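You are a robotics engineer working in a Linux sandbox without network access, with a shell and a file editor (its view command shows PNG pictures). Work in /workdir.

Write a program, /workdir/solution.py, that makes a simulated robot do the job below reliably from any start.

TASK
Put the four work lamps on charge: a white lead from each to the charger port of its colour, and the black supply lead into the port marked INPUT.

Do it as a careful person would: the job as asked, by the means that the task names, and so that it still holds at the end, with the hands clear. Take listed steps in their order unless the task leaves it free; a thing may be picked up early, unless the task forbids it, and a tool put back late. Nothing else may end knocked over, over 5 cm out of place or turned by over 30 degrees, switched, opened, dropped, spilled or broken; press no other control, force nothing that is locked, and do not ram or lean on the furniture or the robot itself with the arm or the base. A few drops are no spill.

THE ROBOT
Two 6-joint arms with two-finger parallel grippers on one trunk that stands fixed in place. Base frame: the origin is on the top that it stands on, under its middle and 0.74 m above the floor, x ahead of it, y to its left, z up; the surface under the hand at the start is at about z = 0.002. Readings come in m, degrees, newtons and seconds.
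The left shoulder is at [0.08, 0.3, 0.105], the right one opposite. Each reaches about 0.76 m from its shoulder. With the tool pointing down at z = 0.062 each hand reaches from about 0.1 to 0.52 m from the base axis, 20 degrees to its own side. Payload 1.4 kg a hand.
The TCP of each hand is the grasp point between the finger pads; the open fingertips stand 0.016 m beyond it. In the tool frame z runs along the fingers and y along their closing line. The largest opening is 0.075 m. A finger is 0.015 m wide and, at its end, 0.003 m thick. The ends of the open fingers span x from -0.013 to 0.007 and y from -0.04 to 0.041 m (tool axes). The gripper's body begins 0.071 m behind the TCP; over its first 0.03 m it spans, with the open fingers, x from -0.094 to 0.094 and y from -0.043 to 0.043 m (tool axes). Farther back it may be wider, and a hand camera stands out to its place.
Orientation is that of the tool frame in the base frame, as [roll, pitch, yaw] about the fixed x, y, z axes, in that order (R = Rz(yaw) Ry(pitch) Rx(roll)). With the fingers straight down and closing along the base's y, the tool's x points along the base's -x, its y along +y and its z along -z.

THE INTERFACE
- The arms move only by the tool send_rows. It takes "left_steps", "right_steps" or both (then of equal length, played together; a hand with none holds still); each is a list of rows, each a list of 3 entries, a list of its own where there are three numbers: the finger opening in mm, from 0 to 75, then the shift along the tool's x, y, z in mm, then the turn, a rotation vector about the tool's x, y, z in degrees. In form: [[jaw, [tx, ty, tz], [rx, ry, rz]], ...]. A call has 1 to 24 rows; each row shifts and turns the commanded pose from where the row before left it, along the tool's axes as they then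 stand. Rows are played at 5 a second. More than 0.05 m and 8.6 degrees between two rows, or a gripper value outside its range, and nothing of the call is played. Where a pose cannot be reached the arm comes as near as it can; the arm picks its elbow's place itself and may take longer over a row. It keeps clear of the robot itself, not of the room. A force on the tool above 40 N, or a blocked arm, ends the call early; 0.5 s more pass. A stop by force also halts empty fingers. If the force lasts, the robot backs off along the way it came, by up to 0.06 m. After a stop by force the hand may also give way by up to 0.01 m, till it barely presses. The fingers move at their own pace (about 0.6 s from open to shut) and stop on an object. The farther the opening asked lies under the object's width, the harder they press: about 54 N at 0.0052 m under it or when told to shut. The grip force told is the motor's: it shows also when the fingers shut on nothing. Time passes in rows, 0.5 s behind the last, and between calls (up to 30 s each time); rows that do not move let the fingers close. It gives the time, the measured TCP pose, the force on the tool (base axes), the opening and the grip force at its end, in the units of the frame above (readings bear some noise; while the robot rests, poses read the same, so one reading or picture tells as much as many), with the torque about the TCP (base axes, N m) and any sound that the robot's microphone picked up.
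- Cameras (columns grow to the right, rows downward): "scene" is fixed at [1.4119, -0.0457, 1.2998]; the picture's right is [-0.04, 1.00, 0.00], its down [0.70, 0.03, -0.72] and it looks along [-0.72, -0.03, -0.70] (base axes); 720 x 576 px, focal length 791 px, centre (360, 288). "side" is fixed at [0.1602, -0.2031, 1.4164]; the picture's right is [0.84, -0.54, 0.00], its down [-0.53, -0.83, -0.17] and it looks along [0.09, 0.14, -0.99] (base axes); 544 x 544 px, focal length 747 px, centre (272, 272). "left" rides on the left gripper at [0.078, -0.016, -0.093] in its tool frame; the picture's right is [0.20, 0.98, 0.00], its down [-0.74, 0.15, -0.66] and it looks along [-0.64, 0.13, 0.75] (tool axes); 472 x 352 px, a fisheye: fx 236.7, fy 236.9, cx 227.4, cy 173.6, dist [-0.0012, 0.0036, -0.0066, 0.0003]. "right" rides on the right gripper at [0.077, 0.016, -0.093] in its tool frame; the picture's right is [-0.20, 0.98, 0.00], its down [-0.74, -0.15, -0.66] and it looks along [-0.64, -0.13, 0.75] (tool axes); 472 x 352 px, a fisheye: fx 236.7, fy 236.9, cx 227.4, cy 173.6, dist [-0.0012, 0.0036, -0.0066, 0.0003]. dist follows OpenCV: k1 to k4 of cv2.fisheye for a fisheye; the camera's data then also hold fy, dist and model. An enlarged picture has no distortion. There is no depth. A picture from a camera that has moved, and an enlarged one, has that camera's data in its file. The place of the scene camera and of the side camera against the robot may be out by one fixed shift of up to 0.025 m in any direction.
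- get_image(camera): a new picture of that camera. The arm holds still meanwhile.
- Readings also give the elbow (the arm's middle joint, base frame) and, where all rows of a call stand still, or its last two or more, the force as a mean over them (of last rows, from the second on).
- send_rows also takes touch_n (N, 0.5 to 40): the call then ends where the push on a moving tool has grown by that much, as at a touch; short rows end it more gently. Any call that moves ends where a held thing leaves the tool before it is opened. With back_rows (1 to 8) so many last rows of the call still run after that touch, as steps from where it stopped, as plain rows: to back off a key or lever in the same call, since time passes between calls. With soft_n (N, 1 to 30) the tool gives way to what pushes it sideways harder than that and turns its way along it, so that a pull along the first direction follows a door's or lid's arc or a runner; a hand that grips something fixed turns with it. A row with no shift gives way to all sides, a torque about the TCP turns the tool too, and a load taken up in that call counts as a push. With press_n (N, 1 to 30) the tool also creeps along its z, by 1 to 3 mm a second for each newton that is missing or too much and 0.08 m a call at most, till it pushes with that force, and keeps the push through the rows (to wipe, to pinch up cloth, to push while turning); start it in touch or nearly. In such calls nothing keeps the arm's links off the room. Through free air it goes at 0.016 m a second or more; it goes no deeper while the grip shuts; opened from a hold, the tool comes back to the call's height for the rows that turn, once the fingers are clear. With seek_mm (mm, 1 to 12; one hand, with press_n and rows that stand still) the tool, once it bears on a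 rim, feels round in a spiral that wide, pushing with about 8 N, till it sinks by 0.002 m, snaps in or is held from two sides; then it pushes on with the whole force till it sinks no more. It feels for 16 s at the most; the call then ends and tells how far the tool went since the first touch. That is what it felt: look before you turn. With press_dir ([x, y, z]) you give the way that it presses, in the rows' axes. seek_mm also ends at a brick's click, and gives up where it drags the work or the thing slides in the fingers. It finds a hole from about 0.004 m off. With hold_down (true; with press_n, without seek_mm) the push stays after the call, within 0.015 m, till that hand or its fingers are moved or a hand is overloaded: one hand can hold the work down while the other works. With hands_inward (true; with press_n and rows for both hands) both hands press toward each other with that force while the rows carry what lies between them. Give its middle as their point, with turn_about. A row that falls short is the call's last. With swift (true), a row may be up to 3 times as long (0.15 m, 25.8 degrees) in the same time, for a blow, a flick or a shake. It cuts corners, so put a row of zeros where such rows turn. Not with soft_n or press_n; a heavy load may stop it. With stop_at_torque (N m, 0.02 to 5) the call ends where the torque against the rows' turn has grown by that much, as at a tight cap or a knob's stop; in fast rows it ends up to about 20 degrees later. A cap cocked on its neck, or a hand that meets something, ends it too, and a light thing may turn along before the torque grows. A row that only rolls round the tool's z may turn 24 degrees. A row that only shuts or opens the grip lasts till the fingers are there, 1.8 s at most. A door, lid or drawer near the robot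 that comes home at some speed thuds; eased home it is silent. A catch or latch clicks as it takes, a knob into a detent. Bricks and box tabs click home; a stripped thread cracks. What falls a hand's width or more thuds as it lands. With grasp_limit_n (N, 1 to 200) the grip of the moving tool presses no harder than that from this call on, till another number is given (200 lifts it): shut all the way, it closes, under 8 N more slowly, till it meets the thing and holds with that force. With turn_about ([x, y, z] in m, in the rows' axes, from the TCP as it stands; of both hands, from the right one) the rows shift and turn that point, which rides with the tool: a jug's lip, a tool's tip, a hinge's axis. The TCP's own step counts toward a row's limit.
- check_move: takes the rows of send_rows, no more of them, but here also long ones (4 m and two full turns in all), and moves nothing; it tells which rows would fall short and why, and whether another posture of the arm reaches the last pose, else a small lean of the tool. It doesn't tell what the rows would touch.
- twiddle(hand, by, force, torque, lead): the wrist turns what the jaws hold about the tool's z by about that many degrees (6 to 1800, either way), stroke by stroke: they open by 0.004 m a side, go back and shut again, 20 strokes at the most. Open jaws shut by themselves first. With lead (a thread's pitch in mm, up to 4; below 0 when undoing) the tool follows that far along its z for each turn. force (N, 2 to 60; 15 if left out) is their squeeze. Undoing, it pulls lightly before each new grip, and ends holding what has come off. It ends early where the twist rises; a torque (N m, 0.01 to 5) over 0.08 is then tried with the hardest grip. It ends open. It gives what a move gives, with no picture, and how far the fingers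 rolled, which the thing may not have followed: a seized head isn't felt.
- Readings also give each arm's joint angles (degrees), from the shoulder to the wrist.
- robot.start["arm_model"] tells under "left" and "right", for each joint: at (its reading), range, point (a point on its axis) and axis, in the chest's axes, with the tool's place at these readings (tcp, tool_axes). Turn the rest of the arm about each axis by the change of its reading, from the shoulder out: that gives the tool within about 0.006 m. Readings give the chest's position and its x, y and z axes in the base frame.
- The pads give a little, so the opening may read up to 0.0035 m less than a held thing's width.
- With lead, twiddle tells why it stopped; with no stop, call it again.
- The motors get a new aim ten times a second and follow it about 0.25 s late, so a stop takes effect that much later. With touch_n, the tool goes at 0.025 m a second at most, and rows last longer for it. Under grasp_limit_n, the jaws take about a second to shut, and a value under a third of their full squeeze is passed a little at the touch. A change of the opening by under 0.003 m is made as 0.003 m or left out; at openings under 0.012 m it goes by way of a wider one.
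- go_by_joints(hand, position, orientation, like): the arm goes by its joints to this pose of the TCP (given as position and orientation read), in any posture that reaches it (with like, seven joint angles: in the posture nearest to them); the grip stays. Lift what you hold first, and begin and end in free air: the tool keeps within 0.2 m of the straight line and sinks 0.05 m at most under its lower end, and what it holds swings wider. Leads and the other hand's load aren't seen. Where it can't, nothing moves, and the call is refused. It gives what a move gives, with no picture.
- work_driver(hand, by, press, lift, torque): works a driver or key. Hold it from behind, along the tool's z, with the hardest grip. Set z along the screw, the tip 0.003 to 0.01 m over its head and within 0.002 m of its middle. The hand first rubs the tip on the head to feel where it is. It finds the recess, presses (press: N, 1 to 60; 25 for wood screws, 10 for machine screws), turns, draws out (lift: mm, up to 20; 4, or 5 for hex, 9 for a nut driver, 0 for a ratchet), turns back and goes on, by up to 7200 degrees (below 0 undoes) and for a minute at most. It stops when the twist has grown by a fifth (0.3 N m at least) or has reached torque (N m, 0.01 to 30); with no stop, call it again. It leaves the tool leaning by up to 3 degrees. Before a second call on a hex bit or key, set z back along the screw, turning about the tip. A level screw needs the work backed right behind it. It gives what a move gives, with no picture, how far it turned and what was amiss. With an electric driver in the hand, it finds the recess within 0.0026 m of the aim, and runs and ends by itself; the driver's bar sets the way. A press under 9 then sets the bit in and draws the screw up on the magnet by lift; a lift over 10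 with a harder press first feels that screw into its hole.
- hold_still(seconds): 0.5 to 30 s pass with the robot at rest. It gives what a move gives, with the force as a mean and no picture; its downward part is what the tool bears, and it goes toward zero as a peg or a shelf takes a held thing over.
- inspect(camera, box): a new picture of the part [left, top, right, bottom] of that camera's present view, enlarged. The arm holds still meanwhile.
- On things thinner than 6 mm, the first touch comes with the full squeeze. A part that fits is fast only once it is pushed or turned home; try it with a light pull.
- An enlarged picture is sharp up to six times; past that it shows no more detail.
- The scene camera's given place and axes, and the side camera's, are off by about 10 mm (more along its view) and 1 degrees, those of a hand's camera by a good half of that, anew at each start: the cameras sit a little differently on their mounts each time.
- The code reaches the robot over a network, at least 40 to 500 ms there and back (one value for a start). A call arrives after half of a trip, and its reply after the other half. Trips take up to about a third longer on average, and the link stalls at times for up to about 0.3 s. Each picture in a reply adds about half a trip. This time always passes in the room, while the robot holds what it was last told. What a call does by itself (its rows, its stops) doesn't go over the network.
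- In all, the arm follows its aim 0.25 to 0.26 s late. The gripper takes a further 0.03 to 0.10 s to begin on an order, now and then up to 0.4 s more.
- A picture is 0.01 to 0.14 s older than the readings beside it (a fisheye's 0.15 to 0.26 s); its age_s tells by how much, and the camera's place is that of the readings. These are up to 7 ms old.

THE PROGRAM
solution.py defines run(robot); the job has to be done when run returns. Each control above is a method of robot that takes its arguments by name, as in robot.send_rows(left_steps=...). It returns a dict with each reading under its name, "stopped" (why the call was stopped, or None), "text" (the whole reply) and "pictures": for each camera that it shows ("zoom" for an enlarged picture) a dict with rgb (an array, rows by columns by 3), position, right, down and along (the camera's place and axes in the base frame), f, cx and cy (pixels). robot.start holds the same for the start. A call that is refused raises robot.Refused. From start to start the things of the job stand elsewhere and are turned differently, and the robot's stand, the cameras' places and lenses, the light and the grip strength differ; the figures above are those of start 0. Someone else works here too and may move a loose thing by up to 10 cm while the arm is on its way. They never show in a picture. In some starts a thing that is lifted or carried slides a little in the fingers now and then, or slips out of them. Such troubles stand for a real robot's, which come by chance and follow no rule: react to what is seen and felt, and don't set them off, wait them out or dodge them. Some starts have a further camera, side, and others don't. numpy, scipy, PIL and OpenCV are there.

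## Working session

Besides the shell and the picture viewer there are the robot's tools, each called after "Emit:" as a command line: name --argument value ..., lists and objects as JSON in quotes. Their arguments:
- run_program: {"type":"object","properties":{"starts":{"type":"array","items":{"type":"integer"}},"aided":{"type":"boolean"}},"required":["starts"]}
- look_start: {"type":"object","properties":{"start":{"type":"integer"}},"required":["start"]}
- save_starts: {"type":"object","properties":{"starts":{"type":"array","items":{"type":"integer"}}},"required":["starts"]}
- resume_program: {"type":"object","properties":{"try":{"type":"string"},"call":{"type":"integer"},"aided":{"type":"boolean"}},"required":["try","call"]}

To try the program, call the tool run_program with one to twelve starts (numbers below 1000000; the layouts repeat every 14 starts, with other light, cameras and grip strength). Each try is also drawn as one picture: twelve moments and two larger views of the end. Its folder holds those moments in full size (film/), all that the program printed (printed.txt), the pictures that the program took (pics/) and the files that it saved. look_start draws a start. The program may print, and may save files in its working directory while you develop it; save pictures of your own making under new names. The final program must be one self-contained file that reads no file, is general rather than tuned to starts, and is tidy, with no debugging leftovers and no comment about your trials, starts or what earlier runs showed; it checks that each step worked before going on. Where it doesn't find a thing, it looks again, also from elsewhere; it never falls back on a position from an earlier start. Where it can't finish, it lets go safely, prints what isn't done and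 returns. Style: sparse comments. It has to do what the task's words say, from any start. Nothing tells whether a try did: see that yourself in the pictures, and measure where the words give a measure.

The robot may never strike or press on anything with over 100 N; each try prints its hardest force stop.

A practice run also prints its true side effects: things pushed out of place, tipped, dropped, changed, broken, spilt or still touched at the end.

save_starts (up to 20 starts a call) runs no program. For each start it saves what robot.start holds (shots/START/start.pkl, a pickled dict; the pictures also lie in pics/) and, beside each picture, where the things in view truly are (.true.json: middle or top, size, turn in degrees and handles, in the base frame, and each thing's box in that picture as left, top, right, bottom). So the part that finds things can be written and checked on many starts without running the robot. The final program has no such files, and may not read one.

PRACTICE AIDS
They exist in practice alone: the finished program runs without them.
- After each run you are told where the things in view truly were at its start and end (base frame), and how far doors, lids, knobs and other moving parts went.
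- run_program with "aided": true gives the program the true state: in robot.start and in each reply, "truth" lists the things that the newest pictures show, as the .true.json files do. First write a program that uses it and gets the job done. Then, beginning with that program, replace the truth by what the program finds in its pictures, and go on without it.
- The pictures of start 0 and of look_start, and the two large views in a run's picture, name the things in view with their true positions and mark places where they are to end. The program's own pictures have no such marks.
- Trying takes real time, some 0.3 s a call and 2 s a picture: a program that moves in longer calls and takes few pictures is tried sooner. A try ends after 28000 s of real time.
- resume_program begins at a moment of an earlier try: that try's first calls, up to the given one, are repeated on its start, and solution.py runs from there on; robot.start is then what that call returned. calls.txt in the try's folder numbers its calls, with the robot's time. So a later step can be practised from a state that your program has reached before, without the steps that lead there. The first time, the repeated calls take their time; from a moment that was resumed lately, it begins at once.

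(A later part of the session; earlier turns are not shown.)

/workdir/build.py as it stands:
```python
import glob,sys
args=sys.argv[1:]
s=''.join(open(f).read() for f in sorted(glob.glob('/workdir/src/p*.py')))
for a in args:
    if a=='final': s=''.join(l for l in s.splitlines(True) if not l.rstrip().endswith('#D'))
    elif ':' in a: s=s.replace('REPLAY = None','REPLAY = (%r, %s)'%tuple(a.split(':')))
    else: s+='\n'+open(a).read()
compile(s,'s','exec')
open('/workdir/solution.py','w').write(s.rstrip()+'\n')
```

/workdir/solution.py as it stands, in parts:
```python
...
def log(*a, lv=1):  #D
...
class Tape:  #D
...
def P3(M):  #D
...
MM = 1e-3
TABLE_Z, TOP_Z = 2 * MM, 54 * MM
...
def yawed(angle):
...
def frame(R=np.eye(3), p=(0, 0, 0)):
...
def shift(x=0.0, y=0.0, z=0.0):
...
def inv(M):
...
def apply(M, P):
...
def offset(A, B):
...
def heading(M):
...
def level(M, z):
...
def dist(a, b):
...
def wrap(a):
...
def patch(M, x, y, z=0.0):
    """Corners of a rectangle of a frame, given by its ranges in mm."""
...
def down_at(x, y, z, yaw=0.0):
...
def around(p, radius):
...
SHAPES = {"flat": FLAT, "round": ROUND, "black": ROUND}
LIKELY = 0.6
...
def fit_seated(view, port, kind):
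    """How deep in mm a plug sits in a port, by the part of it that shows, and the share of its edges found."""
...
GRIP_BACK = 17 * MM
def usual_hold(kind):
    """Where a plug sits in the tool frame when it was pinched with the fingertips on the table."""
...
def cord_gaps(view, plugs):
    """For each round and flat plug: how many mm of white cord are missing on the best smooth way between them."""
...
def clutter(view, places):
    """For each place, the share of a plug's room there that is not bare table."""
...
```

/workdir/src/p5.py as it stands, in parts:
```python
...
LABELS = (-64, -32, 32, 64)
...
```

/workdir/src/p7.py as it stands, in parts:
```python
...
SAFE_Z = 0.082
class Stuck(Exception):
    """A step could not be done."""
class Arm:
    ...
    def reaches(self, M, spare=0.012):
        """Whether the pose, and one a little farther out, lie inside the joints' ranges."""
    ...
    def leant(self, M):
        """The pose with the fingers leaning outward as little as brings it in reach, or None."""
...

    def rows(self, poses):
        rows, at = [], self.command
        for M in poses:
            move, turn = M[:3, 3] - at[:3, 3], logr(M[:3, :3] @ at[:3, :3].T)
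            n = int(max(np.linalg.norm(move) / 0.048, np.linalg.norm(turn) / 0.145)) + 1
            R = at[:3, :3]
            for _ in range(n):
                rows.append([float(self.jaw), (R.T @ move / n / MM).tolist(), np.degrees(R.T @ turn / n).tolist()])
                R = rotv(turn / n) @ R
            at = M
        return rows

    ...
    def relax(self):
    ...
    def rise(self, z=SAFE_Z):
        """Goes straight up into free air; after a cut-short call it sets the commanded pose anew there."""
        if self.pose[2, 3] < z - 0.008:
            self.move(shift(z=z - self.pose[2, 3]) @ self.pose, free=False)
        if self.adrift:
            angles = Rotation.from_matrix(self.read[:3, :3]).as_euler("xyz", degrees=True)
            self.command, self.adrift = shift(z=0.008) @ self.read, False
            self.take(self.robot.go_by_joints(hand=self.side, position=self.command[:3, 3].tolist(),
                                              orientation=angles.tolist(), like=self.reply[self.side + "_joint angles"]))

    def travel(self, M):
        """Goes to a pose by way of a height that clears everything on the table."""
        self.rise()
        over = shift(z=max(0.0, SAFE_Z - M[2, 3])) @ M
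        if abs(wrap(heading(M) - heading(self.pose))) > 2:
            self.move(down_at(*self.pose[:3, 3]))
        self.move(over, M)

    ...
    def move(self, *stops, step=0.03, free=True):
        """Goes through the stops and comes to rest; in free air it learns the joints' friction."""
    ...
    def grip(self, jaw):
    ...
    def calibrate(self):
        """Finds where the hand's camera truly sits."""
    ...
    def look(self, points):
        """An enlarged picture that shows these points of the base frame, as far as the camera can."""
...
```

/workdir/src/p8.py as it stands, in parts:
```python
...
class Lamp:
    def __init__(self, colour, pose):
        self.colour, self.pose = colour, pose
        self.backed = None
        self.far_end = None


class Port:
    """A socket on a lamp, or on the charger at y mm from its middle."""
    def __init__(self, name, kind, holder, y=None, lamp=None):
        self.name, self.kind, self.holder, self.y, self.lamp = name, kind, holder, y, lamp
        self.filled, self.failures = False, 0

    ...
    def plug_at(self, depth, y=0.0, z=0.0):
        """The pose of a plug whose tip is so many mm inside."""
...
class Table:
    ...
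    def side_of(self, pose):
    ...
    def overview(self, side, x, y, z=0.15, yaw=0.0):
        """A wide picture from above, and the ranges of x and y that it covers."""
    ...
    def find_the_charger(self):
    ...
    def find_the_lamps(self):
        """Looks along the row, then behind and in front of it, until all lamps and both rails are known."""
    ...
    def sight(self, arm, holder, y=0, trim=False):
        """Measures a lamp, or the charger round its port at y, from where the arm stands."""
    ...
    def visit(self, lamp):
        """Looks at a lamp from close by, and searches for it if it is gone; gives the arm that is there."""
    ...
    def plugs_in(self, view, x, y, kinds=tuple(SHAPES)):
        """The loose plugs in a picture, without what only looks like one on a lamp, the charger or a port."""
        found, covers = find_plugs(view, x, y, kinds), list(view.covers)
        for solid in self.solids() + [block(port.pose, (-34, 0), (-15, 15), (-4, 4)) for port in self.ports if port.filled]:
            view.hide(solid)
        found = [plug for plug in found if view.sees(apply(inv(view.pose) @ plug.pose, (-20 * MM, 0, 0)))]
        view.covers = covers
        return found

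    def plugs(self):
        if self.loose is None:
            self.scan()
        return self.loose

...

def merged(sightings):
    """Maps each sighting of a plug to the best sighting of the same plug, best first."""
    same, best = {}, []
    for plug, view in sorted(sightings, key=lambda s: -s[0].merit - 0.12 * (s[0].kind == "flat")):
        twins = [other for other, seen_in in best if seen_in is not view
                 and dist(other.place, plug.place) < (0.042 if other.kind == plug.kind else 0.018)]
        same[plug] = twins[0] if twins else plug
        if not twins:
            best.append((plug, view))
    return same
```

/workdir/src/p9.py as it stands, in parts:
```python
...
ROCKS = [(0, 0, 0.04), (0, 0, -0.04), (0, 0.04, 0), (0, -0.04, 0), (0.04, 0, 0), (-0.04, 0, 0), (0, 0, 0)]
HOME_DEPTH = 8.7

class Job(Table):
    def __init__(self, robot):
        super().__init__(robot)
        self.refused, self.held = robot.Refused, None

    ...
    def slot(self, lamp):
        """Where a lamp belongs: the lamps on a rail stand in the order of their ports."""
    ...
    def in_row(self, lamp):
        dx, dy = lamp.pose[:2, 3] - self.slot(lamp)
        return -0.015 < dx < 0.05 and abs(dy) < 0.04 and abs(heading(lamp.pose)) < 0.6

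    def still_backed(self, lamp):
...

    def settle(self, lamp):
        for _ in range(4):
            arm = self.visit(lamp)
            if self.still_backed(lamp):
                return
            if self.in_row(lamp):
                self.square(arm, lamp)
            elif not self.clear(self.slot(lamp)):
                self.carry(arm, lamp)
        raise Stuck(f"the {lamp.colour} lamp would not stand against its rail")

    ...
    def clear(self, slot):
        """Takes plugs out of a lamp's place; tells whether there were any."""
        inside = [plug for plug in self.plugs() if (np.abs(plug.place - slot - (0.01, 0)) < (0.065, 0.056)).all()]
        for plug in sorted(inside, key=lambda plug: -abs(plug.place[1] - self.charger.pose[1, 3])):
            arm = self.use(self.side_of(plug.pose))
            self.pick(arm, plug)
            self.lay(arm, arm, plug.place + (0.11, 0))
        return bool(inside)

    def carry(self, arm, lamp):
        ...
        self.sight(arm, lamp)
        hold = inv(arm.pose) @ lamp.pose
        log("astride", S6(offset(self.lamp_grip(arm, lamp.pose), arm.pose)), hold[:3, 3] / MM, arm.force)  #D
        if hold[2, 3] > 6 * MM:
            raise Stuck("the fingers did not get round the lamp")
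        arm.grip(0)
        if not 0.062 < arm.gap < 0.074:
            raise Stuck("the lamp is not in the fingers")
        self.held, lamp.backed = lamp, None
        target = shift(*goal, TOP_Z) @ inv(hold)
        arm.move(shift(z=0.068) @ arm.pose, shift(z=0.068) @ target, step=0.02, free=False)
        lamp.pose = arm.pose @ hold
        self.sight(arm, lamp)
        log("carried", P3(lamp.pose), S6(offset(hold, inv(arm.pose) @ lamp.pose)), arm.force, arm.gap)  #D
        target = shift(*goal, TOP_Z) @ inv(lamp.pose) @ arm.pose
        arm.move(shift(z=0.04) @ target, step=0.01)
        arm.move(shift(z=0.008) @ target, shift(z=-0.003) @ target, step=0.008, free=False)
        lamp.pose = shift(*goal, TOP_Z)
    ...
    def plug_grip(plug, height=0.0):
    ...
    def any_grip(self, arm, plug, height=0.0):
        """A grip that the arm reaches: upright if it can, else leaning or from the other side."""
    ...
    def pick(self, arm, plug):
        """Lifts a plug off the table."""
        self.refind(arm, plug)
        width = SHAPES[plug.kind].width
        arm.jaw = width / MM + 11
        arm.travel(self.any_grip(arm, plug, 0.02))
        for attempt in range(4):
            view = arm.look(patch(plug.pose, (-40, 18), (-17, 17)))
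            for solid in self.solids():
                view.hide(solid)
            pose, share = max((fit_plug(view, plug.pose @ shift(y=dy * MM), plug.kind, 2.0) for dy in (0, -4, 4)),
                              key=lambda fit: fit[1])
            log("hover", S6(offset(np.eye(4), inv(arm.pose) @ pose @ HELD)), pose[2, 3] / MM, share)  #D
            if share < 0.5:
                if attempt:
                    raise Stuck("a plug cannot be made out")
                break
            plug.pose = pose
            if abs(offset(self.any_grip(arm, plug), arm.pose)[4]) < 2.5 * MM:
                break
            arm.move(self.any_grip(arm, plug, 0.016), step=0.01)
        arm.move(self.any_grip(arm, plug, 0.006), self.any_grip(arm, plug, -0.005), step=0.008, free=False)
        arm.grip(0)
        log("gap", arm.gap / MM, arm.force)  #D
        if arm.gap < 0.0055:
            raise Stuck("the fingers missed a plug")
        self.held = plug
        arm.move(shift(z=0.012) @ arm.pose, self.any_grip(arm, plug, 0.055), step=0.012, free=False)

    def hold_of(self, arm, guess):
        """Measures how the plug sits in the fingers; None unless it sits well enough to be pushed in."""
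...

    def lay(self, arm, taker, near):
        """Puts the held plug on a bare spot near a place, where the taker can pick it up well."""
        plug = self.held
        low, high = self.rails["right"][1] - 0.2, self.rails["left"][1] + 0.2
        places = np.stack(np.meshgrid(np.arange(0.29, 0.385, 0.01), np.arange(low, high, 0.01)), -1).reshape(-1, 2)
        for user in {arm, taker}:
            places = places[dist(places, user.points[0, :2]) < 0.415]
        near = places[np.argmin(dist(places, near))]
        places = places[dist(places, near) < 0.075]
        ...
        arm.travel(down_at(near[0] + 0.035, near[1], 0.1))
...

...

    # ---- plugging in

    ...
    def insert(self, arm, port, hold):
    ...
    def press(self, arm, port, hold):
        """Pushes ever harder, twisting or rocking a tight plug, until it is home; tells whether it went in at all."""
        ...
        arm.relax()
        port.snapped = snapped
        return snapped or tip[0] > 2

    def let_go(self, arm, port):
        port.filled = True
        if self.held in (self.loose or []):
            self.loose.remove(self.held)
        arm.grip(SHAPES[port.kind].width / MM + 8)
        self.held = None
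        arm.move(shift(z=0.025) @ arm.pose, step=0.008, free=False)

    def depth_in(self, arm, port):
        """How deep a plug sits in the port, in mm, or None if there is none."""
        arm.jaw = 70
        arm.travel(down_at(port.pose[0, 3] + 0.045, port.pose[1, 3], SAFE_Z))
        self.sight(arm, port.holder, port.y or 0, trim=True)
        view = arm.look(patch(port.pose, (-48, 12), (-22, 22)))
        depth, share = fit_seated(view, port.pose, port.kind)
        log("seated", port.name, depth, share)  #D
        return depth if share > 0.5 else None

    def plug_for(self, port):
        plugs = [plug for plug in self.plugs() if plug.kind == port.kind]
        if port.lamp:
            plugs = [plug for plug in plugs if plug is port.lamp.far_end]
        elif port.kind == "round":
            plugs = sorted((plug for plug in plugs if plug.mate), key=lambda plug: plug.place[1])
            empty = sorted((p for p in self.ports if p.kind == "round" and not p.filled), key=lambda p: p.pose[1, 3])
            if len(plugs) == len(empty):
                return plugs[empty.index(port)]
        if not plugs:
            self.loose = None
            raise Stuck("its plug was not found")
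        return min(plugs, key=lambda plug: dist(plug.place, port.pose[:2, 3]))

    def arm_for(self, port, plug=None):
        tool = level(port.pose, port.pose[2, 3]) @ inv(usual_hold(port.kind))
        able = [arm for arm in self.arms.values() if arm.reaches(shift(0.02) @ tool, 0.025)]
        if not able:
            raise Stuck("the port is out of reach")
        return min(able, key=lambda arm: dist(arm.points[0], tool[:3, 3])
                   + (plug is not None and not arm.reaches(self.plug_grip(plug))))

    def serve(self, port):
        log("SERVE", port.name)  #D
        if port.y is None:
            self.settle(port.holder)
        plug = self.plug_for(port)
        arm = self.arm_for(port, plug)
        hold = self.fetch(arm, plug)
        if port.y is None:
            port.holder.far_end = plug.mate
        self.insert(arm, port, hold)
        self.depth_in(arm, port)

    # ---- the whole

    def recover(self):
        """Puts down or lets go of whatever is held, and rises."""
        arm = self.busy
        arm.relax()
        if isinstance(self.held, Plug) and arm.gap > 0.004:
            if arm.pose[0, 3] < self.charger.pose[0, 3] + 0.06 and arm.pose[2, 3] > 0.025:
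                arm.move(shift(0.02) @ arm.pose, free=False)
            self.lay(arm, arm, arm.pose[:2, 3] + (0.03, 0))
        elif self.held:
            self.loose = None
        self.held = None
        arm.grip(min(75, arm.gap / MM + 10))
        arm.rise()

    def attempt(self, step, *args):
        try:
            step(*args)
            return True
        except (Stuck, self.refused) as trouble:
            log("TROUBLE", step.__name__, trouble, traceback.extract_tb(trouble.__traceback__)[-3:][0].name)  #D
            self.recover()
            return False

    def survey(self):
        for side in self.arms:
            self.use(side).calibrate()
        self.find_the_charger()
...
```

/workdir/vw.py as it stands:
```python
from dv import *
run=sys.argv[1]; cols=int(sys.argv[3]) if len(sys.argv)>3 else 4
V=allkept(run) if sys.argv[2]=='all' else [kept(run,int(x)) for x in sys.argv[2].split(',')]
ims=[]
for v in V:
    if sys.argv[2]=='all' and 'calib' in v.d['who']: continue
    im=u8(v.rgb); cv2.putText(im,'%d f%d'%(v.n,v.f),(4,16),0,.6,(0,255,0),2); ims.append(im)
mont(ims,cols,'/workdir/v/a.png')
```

View /workdir/v/a.png

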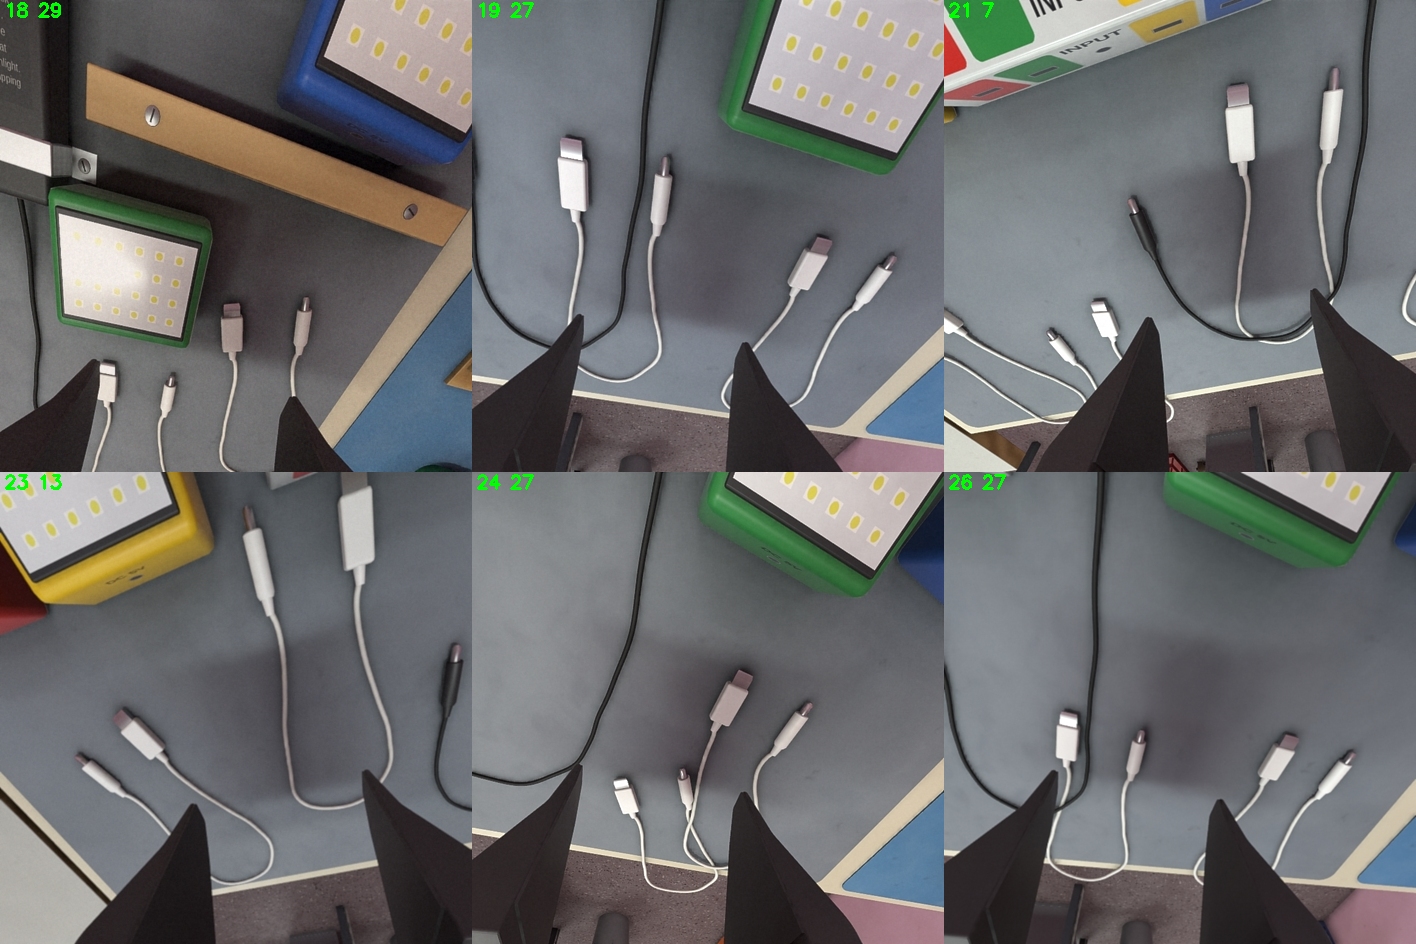

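```bash
cd /workdir && cp -r src old/src_c4 && python - <<'E'
import re
def sub(path, old, new, n=1):
    s=open(path).read()
    assert s.count(old)>=1, (path, old)
    assert n is None or s.count(old)==n, (path, old, s.count(old))
    open(path,'w').write(s.replace(old,new))
P7,P8,P9='src/p7.py','src/p8.py','src/p9.py'
# ---- arms
sub(P7,'''    def rows(self, poses):''','''    def eased(self, M):
        pose = self.leant(M)
        return M if pose is None else pose

    def rows(self, poses):''')
sub(P7,'''            self.move(shift(z=z - self.pose[2, 3]) @ self.pose, free=False)''','''            self.move(self.eased(shift(z=z - self.pose[2, 3]) @ self.pose), free=False)''')
sub(P7,'''        self.move(over, M)''','''        self.move(self.eased(over), self.eased(M))''')
# ---- table
sub(P8,'''        self.colour, self.pose = colour, pose
        self.backed = None
        self.far_end = None
''','''        self.colour, self.pose, self.backed = colour, pose, None
''')
sub(P8,"self.filled, self.failures = False, 0","self.plug, self.failures = None, 0")
sub(P8,'''        self.loose = None

    def use''','''        self.plugs, self.stale = [], True

    def use''')
sub(P8,"for port in self.ports if port.filled]:","for port in self.ports if port.plug]:")
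s=open(P8).read()
a=s.index("    def plugs(self):"); b=s.index("def merged(")
s=s[:a]+'''    def loose(self):
        if self.stale:
            self.stale = False
            self.scan()
        return [plug for plug in self.plugs if all(port.plug is not plug for port in self.ports)]

    def scan(self):
        """Finds all loose plugs, and by their cords which of them belong together."""
        wanted = {kind: sum(port.kind == kind and not port.plug for port in self.ports) for kind in SHAPES}
        low, high = self.rails["right"][1] - 0.18, self.rails["left"][1] + 0.17
        sightings, gaps, same = [], {}, {}
        for x, z, ys in ((0.3, 0.15, np.linspace(low, high, 7)), (0.22, 0.15, np.linspace(high, low, 6)),
                         (0.36, 0.12, np.linspace(low - 0.05, high + 0.05, 8))):
            for y in ys:
                _, view, area = self.overview("left" if y > 0 else "right", x, y, z)
                found = self.plugs_in(view, *area)
                log("scan", int(y / MM), *("%s %s %.2f" % (p.kind, P3(p.pose), p.merit) for p in found), lv=2)  #D
                sightings += [(plug, view) for plug in found]
                if {"round", "flat"} <= {plug.kind for plug in found}:
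                    gaps.update(cord_gaps(view, [plug for plug in found if plug.kind != "black"]))
                same = merged(sightings)
                best = [plug for kind in SHAPES for plug in
                        [p for p in dict.fromkeys(same.values()) if p.kind == kind][:wanted[kind]]]
                sure = len(best) == sum(wanted.values()) and all(plug.merit > LIKELY + 0.06 for plug in best)
                if sure and x != 0.3:
                    break
            if sure:
                break
        known = self.recognise(best)
        self.pair([(known.get(same[a]), known.get(same[b]), gap) for (a, b), gap in gaps.items()])
        for p in self.loose(): log("plug", p.kind, P3(p.pose), p.merit, P3(p.mate.pose) if p.mate else "")  #D

    def recognise(self, found):
        """Tells which known plug each found one is, taking it that as few as possible have moved."""
        known = {plug: plug for plug in found}
        for kind in SHAPES:
            old, new = ([plug for plug in plugs if plug.kind == kind] for plugs in (self.loose(), found))
            for a, b in matches(old, new, lambda a, b: np.sqrt(max(dist(a.place, b.place), 0.015))):
                a.pose, a.merit, known[b] = b.pose, b.merit, a
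        self.plugs += [plug for plug in found if known[plug] is plug]
        return known

    def pair(self, gaps):
        loose = self.loose()
        free = [plug for plug in loose if plug.mate is None or plug.mate in loose]

        def cost(a, b):
            gap = min([gap for c, d, gap in gaps if (c, d) == (a, b)] + [110])
            return gap + 500 * dist(a.place, b.place) + 20 * dist(a.pose[:2, 0], b.pose[:2, 0]) - 60 * (a.mate is b)

        pairs = matches(*([plug for plug in free if plug.kind == kind] for kind in ("round", "flat")), cost)
        log("pair", [round(cost(a, b)) for a, b in pairs])  #D
        for plug in free:
            plug.mate = None
        for a, b in pairs:
            a.mate, b.mate = b, a

    def socket(self, lamp):
        return next(port for port in self.ports if port.holder is lamp)

    def refind(self, arm, plug):
        """Looks at a plug from above; if it is no longer near where it lay, all plugs are searched anew."""
        others = [other for other in self.loose() if other.kind == plug.kind and other is not plug]
        yaw = np.clip(wrap(heading(plug.pose) - np.pi), -0.6, 0.6)
        arm.jaw = 75
        for dx, dy, radius in ((0.02, 0, 60), (0.05, 0, 60), (0.03, 0.025, 90)):
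            arm.travel(down_at(*plug.place, SAFE_Z, yaw) @ shift(-dx, dy))
            view = arm.look(patch(shift(*plug.place), (-radius, radius), (-radius, radius), 7))
            kinds = ["black"] if plug.kind == "black" else ["flat", "round"]
            for seen in self.plugs_in(view, *around(plug.place, (radius + 15) * MM), kinds):
                limit = min([(radius - 20) * MM] + [dist(seen.place, other.place) for other in others])
                if seen.kind == plug.kind and dist(seen.place, plug.place) < limit:
                    log("refind", plug.kind, P3(plug.pose), "->", P3(seen.pose), seen.merit)  #D
                    plug.pose = seen.pose
                    return
        self.stale = True
        raise Stuck("a plug is not where it lay")


def matches(these, those, cost):
    table = np.reshape([cost(a, b) for a in these for b in those], (len(these), len(those)))
    return [(these[i], those[j]) for i, j in zip(*optimize.linear_sum_assignment(table))]


'''+s[b:]
open(P8,'w').write(s)
# ---- job
s=open(P9).read()
s=s.replace("self.refused, self.held = robot.Refused, None","self.refused, self.held, self.grasp = robot.Refused, None, None")
s=s.replace('''        return -0.015 < dx < 0.05 and abs(dy) < 0.04 and abs(heading(lamp.pose)) < 0.6''',
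'''        outward = dy if self.side_of(lamp.pose) == "left" else -dy
        return -0.015 < dx < 0.05 and -0.04 < outward < 0.03 and abs(heading(lamp.pose)) < 0.6''')
s=s.replace('''    def settle(self, lamp):
        for _ in range(4):
            arm = self.visit(lamp)
            if self.still_backed(lamp):
                return''','''    def settle(self, lamp):
        for _ in range(5):
            arm = self.visit(lamp)
            if self.still_backed(lamp) or (self.socket(lamp).plug and self.in_row(lamp)):
                return''')
s=s.replace("for plug in self.plugs() if (np.abs","for plug in self.loose() if (np.abs")
s=s.replace('''            arm = self.use(self.side_of(plug.pose))
            self.pick(arm, plug)
            self.lay(arm, arm, plug.place + (0.11, 0))
''','''            self.shove(plug, plug.place + (0.11, 0))
''')
s=s.replace("        self.held, lamp.backed = lamp, None\n","        self.held, self.grasp, lamp.backed = lamp, hold, None\n")
s=s.replace('''        self.held = plug
        arm.move(''','''        self.held, self.grasp = plug, inv(self.any_grip(arm, plug)) @ level(plug.pose, plug.pose[2, 3])
        arm.move(''')
a=s.index("    def lay(self"); b=s.index("    # ---- plugging in")
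s=s[:a]+'''    def lay(self, arm, taker, near, lane=(0, 0)):
        """Puts the held plug on a bare spot near a place, off a lane of y, where the taker can pick it up well."""
        plug = self.held
        low, high = self.rails["right"][1] - 0.2, self.rails["left"][1] + 0.2
        places = np.stack(np.meshgrid(np.arange(0.29, 0.385, 0.01), np.arange(low, high, 0.01)), -1).reshape(-1, 2)
        places = places[(places[:, 1] <= lane[0]) | (places[:, 1] >= lane[1])]
        for user in {arm, taker}:
            places = places[dist(places, user.points[0, :2]) < 0.415]
        near = places[np.argmin(dist(places, near))]
        places = places[dist(places, near) < 0.06]
        arm.travel(down_at(near[0] + 0.035, near[1], 0.1))
        view = arm.look(patch(shift(*near), (-90, 70), (-90, 90)))
        cost = 3 * clutter(view, places) + 2 * dist(places, near)
        place = places[np.argmin(cost)]
        log("lay", near / MM, place / MM, cost.min())  #D
        middle = shift(*place, TABLE_Z + SHAPES[plug.kind].height / 2)
        for turn in sorted(np.linspace(-np.pi, np.pi, 21), key=abs):
            plug.pose = middle @ frame(yawed(np.pi + turn)) @ shift(GRIP_BACK)
            pose = plug.pose @ inv(self.grasp)
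            if arm.reaches(pose, 0.004):
                break
        arm.travel(shift(z=0.015) @ pose)
        arm.move(pose, step=0.008, free=False)
        arm.grip(SHAPES[plug.kind].width / MM + 11)
        self.held = None
        arm.rise()

    def nearest_arm(self, plug):
        return min(self.arms.values(), key=lambda arm: dist(arm.points[0, :2], plug.place))

    def shove(self, plug, near, lane=(0, 0)):
        """Moves a plug out of the way."""
        arm = self.use(self.nearest_arm(plug).side)
        self.pick(arm, plug)
        self.lay(arm, arm, near, lane)

    def fetch(self, arm, plug):
        """Gets a plug well into this arm's fingers, by way of the other arm or a second grip if need be."""
        for _ in range(4):
            taker = self.use((arm if arm.reaches(self.plug_grip(plug)) else self.nearest_arm(plug)).side)
            self.pick(taker, plug)
            upright = np.abs(offset(usual_hold(plug.kind), self.grasp)[:3]).max() < 0.1
            hold = self.hold_of(arm, self.grasp) if taker is arm and upright else None
            if hold is not None:
                return hold
            self.lay(taker, arm, plug.place)
        raise Stuck("a plug could not be gripped well")

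'''+s[b:]
s=s.replace("        port.snapped = snapped\n","")
a=s.index("    def let_go(self"); b=s.index("    def arm_for(")
s=s[:a]+'''    def let_go(self, arm, port):
        port.plug, self.held = self.held, None
        port.plug.pose = port.plug_at(HOME_DEPTH)
        arm.grip(SHAPES[port.kind].width / MM + 8)
        arm.move(shift(z=0.025) @ arm.pose, step=0.008, free=False)

    def depth_in(self, arm, port):
        """How deep a plug sits in the port, in mm, or None if there is none."""
        arm.jaw = 70
        yaw = np.clip(wrap(heading(port.pose) - np.pi), -1.0, 1.0)
        for back, aside in ((0.045, 0), (0.06, 0.015), (0.035, -0.015)):
            arm.travel(down_at(*apply(port.pose, (-back, aside, 0))[:2], SAFE_Z, yaw))
            self.sight(arm, port.holder, port.y or 0, trim=True)
            view = arm.look(patch(port.pose, (-48, 12), (-22, 22)))
            depth, share = fit_seated(view, port.pose, port.kind)
            log("seated", port.name, depth, share)  #D
            if share > 0.5 and (depth > SEATED_DEPTH or aside):
                return depth
        return None

    def check(self, port):
        """Looks whether a plug is home, and pushes it again if it is not; tells whether it was."""
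        arm = self.visit(port.holder) if port.y is None else self.use(self.arm_for(port).side)
        depth = self.depth_in(arm, port)
        if depth is None:
            port.plug.pose, port.plug = level(port.plug_at(-40), TABLE_Z + 5 * MM), None
        elif depth < SEATED_DEPTH:
            hold = usual_hold(port.kind)
            arm.jaw = SHAPES[port.kind].width / MM + 10
            for height in (25, 20, 0):
                self.sight(arm, port.holder, port.y or 0)
                arm.move(port.plug_at(depth, 0, height) @ inv(hold), step=0.006, free=height > 0)
            arm.grip(0)
            self.held, self.grasp, port.plug = port.plug, hold, None
            hold = self.hold_of(arm, hold)
            if hold is not None:
                self.press(arm, port, hold)
            self.let_go(arm, port)
        return depth is not None and depth >= SEATED_DEPTH

    def plug_for(self, port):
        """The lamps get the leads in the order in which both lie along the table."""
        plugs = [plug for plug in self.loose() if plug.kind == port.kind]
        if port.lamp:
            plugs = [plug for plug in plugs if plug is self.socket(port.lamp).plug.mate]
        elif port.kind == "round":
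            taken = [p for p in self.ports if p.lamp and p.plug]
            plugs = ([p.plug.mate for p in taken if p.lamp is port.holder]
                     or [plug for plug in plugs if plug.mate and all(p.plug is not plug.mate for p in taken)])
            plugs.sort(key=lambda plug: plug.place[1])
            empty = [p for p in self.ports if p.kind == "round" and not p.plug]
            if len(plugs) == len(empty):
                return plugs[sorted(empty, key=lambda p: p.pose[1, 3]).index(port)]
        return min(plugs, key=lambda plug: dist(plug.place, port.pose[:2, 3]), default=None)

    def lane(self, port):
        """The range of y over which the cord will lie once the port is filled."""
        ends = [port.pose[1, 3], (self.socket(port.lamp) if port.lamp else port).pose[1, 3]]
        return min(ends) - 0.034, max(ends) + 0.034

    def in_the_way(self, port):
        """Plugs that would end under this port's cord, where the fingers would catch it with them."""
        low, high = self.lane(port)
        own = self.plug_for(port)
        return [plug for plug in self.loose() if plug is not own and low < plug.place[1] < high]

'''+s[b:]
a=s.index("    def serve(self")
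s=s[:a]+'''    def serve(self, port):
        log("SERVE", port.name)  #D
        if port.kind != "black":
            self.settle(port.lamp or port.holder)
        plug = self.plug_for(port)
        if plug is None:
            self.stale = True
            raise Stuck("its plug was not found")
        for other in self.in_the_way(port) if port.failures < 3 else []:
            low, high = self.lane(port)
            toward = other.mate.place[1] if other.mate not in (plug, None) else self.charger.pose[1, 3]
            y = high + 0.025 if toward > (low + high) / 2 else low - 0.025
            self.shove(other, (0.3, y), (low - 0.012, high + 0.012))
        arm = self.arm_for(port, plug)
        self.insert(arm, port, self.fetch(arm, plug))
        self.confirm(port)

    def confirm(self, port):
        for _ in range(4):
            if self.check(port):
                return
            if not port.plug:
                break
        raise Stuck("a plug is not home")

    # ---- the whole

    def recover(self):
        """Puts down or lets go of whatever is held, and rises."""
        arm, held = self.busy, self.held
        arm.relax()
        try:
            if isinstance(held, Plug):
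                held.pose = level(arm.pose @ self.grasp, TABLE_Z + 5 * MM)
                if arm.gap > 0.004:
                    if arm.pose[0, 3] < self.charger.pose[0, 3] + 0.06 and 0.025 < arm.pose[2, 3] < 0.06:
                        arm.move(shift(0.022) @ arm.pose, step=0.008, free=False)
                    self.lay(arm, arm, arm.pose[:2, 3] + (0.03, 0))
            elif held:
                held.pose = level(arm.pose @ self.grasp, TOP_Z)
                if arm.gap > 0.05:
                    arm.move(shift(z=-0.003) @ held.pose @ inv(self.grasp), step=0.008, free=False)
        finally:
            self.held = None
            arm.grip(min(75, arm.gap / MM + 10))
            arm.rise()

    def attempt(self, step, *args):
        """Tells whether a step came through; if not, the hand is left empty and in free air."""
        for task in (lambda: step(*args), self.recover, self.recover):
            try:
                task()
                return task != self.recover
            except (Stuck, self.refused) as trouble:
                log("TROUBLE", step.__name__, trouble, "/".join(f.name for f in traceback.extract_tb(trouble.__traceback__)[2:]))  #D
                self.trouble = trouble
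        return False

    def survey(self):
        for side in self.arms:
            self.use(side).calibrate()
        self.find_the_charger()
        self.find_the_lamps()
        self.ports = [Port("INPUT", "black", self.charger, 0)]
        middle = self.charger.pose[1, 3]
        for lamp in sorted(self.lamps.values(), key=lambda l: (l.pose[1, 3] > middle, abs(self.slot(l)[1] - middle))):
            y = LABELS[self.charger.colours.index(lamp.colour)]
            self.ports += [Port(f"{lamp.colour} lamp", "round", lamp),
                           Port(f"{lamp.colour} port", "flat", self.charger, y, lamp)]

    def fill(self):
        """Serves the ports, first those whose cords will cover no loose plug."""
        while True:
            ready = [port for port in self.ports if not port.plug and port.failures < 6
                     and (port.lamp is None or self.socket(port.lamp).plug)]
            if not ready:
                return
            self.attempt(self.loose)
            port = min(ready, key=lambda port: (port.failures > 2, bool(self.in_the_way(port))))
            port.failures += not self.attempt(self.serve, port)

    def work(self):
        self.survey()
        middle = self.charger.pose[1, 3]
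        for lamp in sorted(self.lamps.values(), key=lambda l: (not self.in_row(l), -abs(self.slot(l)[1] - middle))):
            self.attempt(self.settle, lamp)
        for _ in range(3):
            self.fill()
            filled = sorted((port for port in self.ports if port.plug), key=lambda port: -port.pose[1, 3])
            self.doubtful = [port for port in filled if not self.attempt(self.confirm, port)]
            if not self.doubtful:
                break


def run(robot):
    robot = Tape(robot)  #D
    job = Job(robot)
    job.attempt(job.work)
    job.attempt(job.busy.travel, job.busy.park)
    undone = [port.name for port in job.ports if not port.plug or port in job.doubtful]
    log("END", undone)  #D
    if undone or not job.ports:
        print(f"Not plugged in: {', '.join(undone) or 'anything'} (last trouble: {job.trouble})")
'''
s=s.replace("HOME_DEPTH = 8.7","HOME_DEPTH, SEATED_DEPTH = 8.7, 7.6")
s=s.replace("robot.Refused, None, None\n","robot.Refused, None, None\n        self.trouble, self.doubtful = None, []\n")
open(P9,'w').write(s)
E
grep -n "filled\|far_end\|self.loose\b[^(]" src/p*.py; python build.py && python -c "import solution" && python -m pyflakes solution.py 2>&1 | head; cat src/p5.py
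```

```text
src/p9.py:348:        """The range of y over which the cord will lie once the port is filled."""
src/p9.py:443:            self.attempt(self.loose)
src/p9.py:454:            filled = sorted((port for port in self.ports if port.plug), key=lambda port: -port.pose[1, 3])
src/p9.py:455:            self.doubtful = [port for port in filled if not self.attempt(self.confirm, port)]
python3.13: No module named pyflakes
# ---------------------------------------------------------------- lamps and charger
# Their frames lie on top, x toward the side with the ports.

LABELS = (-64, -32, 32, 64)
HUES = {"red": 0, "yellow": 48, "green": 130, "blue": 222}
LAMP_PORT = frame(yawed(np.pi), (35 * MM, 0, -26.1 * MM))
CHARGER_PORT = frame(yawed(np.pi), (13.4 * MM, 0, -26 * MM))


def rectangle(x, y, length, width, n, cut=2.5):
    a, b = length / 2, width / 2
    ends = [((a, cut - b), (a, b - cut)), ((a - cut, b), (cut - a, b)),
            ((-a, b - cut), (-a, cut - b)), ((cut - a, -b), (a - cut, -b))]
    return np.vstack([line((x + q[0], y + q[1], 0), (x + p[0], y + p[1], 0), n) for p, q in ends])


def dot(x, y, r):
    a = np.arange(8) * np.pi / 4
    return np.c_[(x + r * np.cos(a)) * MM, (y + r * np.sin(a)) * MM, 0 * a, np.sin(a), -np.cos(a), 0 * a]


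PANEL = rectangle(0, 0, 50.3, 70.3, 24)
LEDS = np.vstack([dot((i - 1.5) * 11.333, (j - 2.5) * 10.625, 1.6) for i in range(4) for j in range(6)])
LABEL_EDGES = [rectangle(0, y, 19.8, 28, 16).reshape(2, 2, 16, 6)[:, k].reshape(-1, 6) for y in LABELS for k in (0, 1)]


def leaves_white(gradient):
    return -gradient.min(-1)


def enters_white(gradient):
    return gradient.max(-1)


def leaves_yellow(gradient):
    return gradient[..., 2] - gradient[..., :2].mean(-1)


def colour_at(view, M, points):
    """The name of the colour that a view shows at these points (mm) of a frame, or None."""
    P = apply(inv(view.pose) @ M, np.array(points) * MM)
    P = P[view.sees(P)]
    if len(P) < len(points) / 3:
        return None
    hsv = cv2.cvtColor(view.sample(view.project(P)[None]) / 255, cv2.COLOR_RGB2HSV)[0]
    votes = {name: hsv[np.abs(wrap(np.radians(hsv[:, 0] - hue))) < (0.42 if hue < 60 else 0.75), 1]
             for name, hue in HUES.items()}
    name = max(votes, key=lambda n: votes[n].sum())
    return name if (votes[name] > 0.25).sum() > 0.4 * len(P) else None


def upright(view, guess):
    """A loose prior that keeps a fitted top about level and at its height."""
    return lambda M: offset(guess, view.pose @ M) / [0.06, 0.06, 1, 0.1, 0.1, 0.008]


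def reach_px(view, M, length):
    ends = view.project(apply(M, np.array([[0, 0, 0], [0, length, 0]])))
    return float(np.clip(np.round(dist(*ends)), 3, 25))


def fit_lamp(view, guess):
    M = inv(view.pose) @ guess
    wide, prior = reach_px(view, M, 6 * MM), upright(view, guess)
    panel = [(view, PANEL, leaves_white)]
    M, error = fit_edges(M, lambda M: panel, (wide, wide, wide // 2 + 1, 3), prior)
    if len(error) < 55 or (error < 1.3).mean() < 0.7:
        return None
    if wide >= 9:
        M, error = fit_edges(M, lambda M: panel + [(view, LEDS, leaves_yellow)], (3, 2, 2), prior)
    M = view.pose @ M
    return M if (error < 1).mean() > 0.5 and abs(M[2, 3] - guess[2, 3]) < 0.02 and M[2, 2] > 0.985 else None


def find_lamps(view, x, y):
    """Lamps whose light panel shows in this part of the table, as (colour, pose)."""
    top = Map(view, x, y, TOP_Z, 1.5 * MM)

    def score(box):
        inner, share = box(0, 0, 0, 46, 66)
        value, sides = np.where(share > 0.55, 3.0, 0), 0
        for dx, dy, length, width in ((29, 0, 5, 60), (-29, 0, 5, 60), (0, 39, 40, 5), (0, -39, 40, 5)):
            rim, seen = box(0, dx, dy, length, width)
            value, sides = np.minimum(value, np.where(seen > 0.25, inner - rim, 3)), sides + (seen > 0.25)
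        return np.where(sides >= 3, value + 0.2 * sides - 1.2, 0).astype(np.float32)

    found = []
    rim = rectangle(0, 0, 60, 79, 8, 6)[:, :3] / MM
    for _, guess in top.sweep([np.log(top.rgb.min(2) + 25)], np.radians(np.arange(-48, 49, 4)), score, 0.04)[:6]:
        M = fit_lamp(view, guess)
        colour = None if M is None else colour_at(view, M, rim)
        if colour:
            found.append((colour, M))
    return found


def label_colours(view, M):
    return [colour_at(view, M, [(x, y + dy, 0) for x in (-5, 0, 5) for dy in (-8, 0, 8)]) for y in LABELS]


def find_charger(view, x, y, colours=None):
    """The charger's pose by its row of labels. Once their colours are known, two of them are enough."""
    top = Map(view, x, y, TOP_Z, 1.5 * MM)

    def score(box):
        value, count = 0, 0
        for y in LABELS:
            label, share = box(0, 0, y, 16, 24)
            ground = np.maximum(box(0, -14, y, 6, 24)[0], box(0, 0, y - 18 * np.sign(y) * (1 if abs(y) < 40 else -1), 16, 5)[0])
            value, count = value + (share > 0.5) * (np.minimum(label - ground, 0.6) - 0.2), count + (share > 0.5)
        return np.where(count >= (2 if colours else 4), value, 0).astype(np.float32)

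    for _, guess in top.sweep([top.vivid], np.radians(np.arange(-16, 17, 2)), score, 0.02)[:4]:
        M = inv(view.pose) @ guess
        wide = reach_px(view, M, 3.5 * MM)
        M, error = fit_edges(M, lambda M: [(view, edges, enters_white) for edges in LABEL_EDGES],
                             (wide, wide, wide // 2 + 1, 3, 2), upright(view, guess), 1.0)
        seen = label_colours(view, view.pose @ M)
        if colours:
            same = [a == b for a, b in zip(seen, colours) if a]
            right = len(same) >= 2 and all(same)
        else:
            right = len(set(seen) - {None}) == 4
        if right and (error < 1).sum() > max(90, 0.6 * len(error)):
            return view.pose @ M, seen
    return None, None
```

```bash
cd /workdir && python - <<'E'
s=open('src/p9.py').read()
a=s.index("    def recover(self)"); b=s.index("    def survey(self")
s=s[:a]+'''    def put_down(self):
        arm, held = self.busy, self.held
        arm.relax()
        if isinstance(held, Plug):
            held.pose = level(arm.pose @ self.grasp, TABLE_Z + 5 * MM)
            if arm.gap > 0.004:
                if arm.pose[0, 3] < self.charger.pose[0, 3] + 0.06 and 0.025 < arm.pose[2, 3] < 0.06:
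                    arm.move(shift(0.022) @ arm.pose, step=0.008, free=False)
                self.lay(arm, arm, arm.pose[:2, 3] + (0.03, 0))
        elif held:
            held.pose = level(arm.pose @ self.grasp, TOP_Z)
            if arm.gap > 0.05:
                arm.move(shift(z=-0.003) @ held.pose @ inv(self.grasp), step=0.008, free=False)
        self.withdraw()

    def withdraw(self):
        self.held = None
        self.busy.grip(min(75, self.busy.gap / MM + 10))
        self.busy.rise()

    def attempt(self, step, *args):
        """Tells whether a step came through; if not, the hand is left empty and in free air."""
        for tries, task in enumerate((lambda: step(*args), self.put_down, self.put_down, self.withdraw)):
            try:
                task()
                return tries == 0
            except (Stuck, self.refused) as trouble:
                log("TROUBLE", step.__name__, trouble, "/".join(f.name for f in traceback.extract_tb(trouble.__traceback__)[2:]))  #D
                self.trouble = trouble
        return False

'''+s[b:]
open('src/p9.py','w').write(s)
E
grep -n " 29[4-9] \| 30[0-3] " runs/021_start3/log.txt | cut -c1-200; python vw.py 021_start3 295,297,299,301,302,538,540,550 4
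```

```text
426:   . 342.1 294 pic 294 right insert/line_up/hold_of
427: 342.1 294 hold flat [-0.43  1.91  0.17  0.58  0.05 -2.18] 0.934 14.8
428:   . 342.1 295 pic 295 right line_up/tip/sight
429:   . 342.1 295 tip [ -1.67   0.66  -0.41 -16.61  -2.6    4.77] F [-0.7  0.   0.3] site [ 213.35 -109.94   54.13] [ 0.23  0.08 -4.22]
430:   . 344.2 296 move right [ 254.92 -177.04   40.69] err [-0.02  0.84  3.96] [-0.43 -1.17  0.17 -0.01 -0.89 -0.21] [ 1.49 -0.35  1.76  0.08  1.07  1.18]
431:   . 344.2 297 pic 297 right line_up/tip/sight
432:   . 344.2 297 tip [-1.34  0.46 -0.32 -5.93 -2.35  3.74] F [-2.5 -0.8 -1.1] site [ 213.34 -111.01   54.14] [ 0.18  0.19 -4.19]
433:   . 346.1 298 move right [ 250.93 -177.8    40.7 ] err [0.97 0.2  2.05] [-0.47 -0.4  -0.11  0.05 -0.59 -0.22] [0.68 0.46 0.6  0.07 0.88 0.45]
434:   . 346.1 299 pic 299 right line_up/tip/sight
435:   . 346.1 299 tip [-0.78  0.43 -0.36 -2.81 -1.    1.95] F [-2.4 -1.  -2.6] site [ 213.52 -111.46   54.28] [ 0.15  0.56 -4.11]
436:   . 347.7 300 move right [ 251.12 -178.19   40.6 ] err [2.38 1.99 4.24] [-0.08 -0.47 -0.65  0.31 -0.3   0.14] [ 0.28  0.73 -0.14  0.2   0.43 -0.03]
437:   . 347.7 301 pic 301 right line_up/tip/sight
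438:   . 347.7 302 pic 302 right line_up/tip/sight
439: 347.7 302 TROUBLE serve it is not to be seen where it stood line_upTraceback (most recent call last):
  File "/workdir/vw.py", line 3, in <module>
    V=allkept(run) if sys.argv[2]=='all' else [kept(run,int(x)) for x in sys.argv[2].split(',')]
                                               ~~~~^^^^^^^^^^^^
  File "/workdir/dv.py", line 19, in kept
    d=pickle.load(open(f'/workdir/runs/{run}/k/{n:03d}.pkl','rb'))
                  ~~~~^^^^^^^^^^^^^^^^^^^^^^^^^^^^^^^^^^^^^^^^^^^
FileNotFoundError: [Errno 2] No such file or directory: '/workdir/runs/021_start3/k/540.pkl'
```

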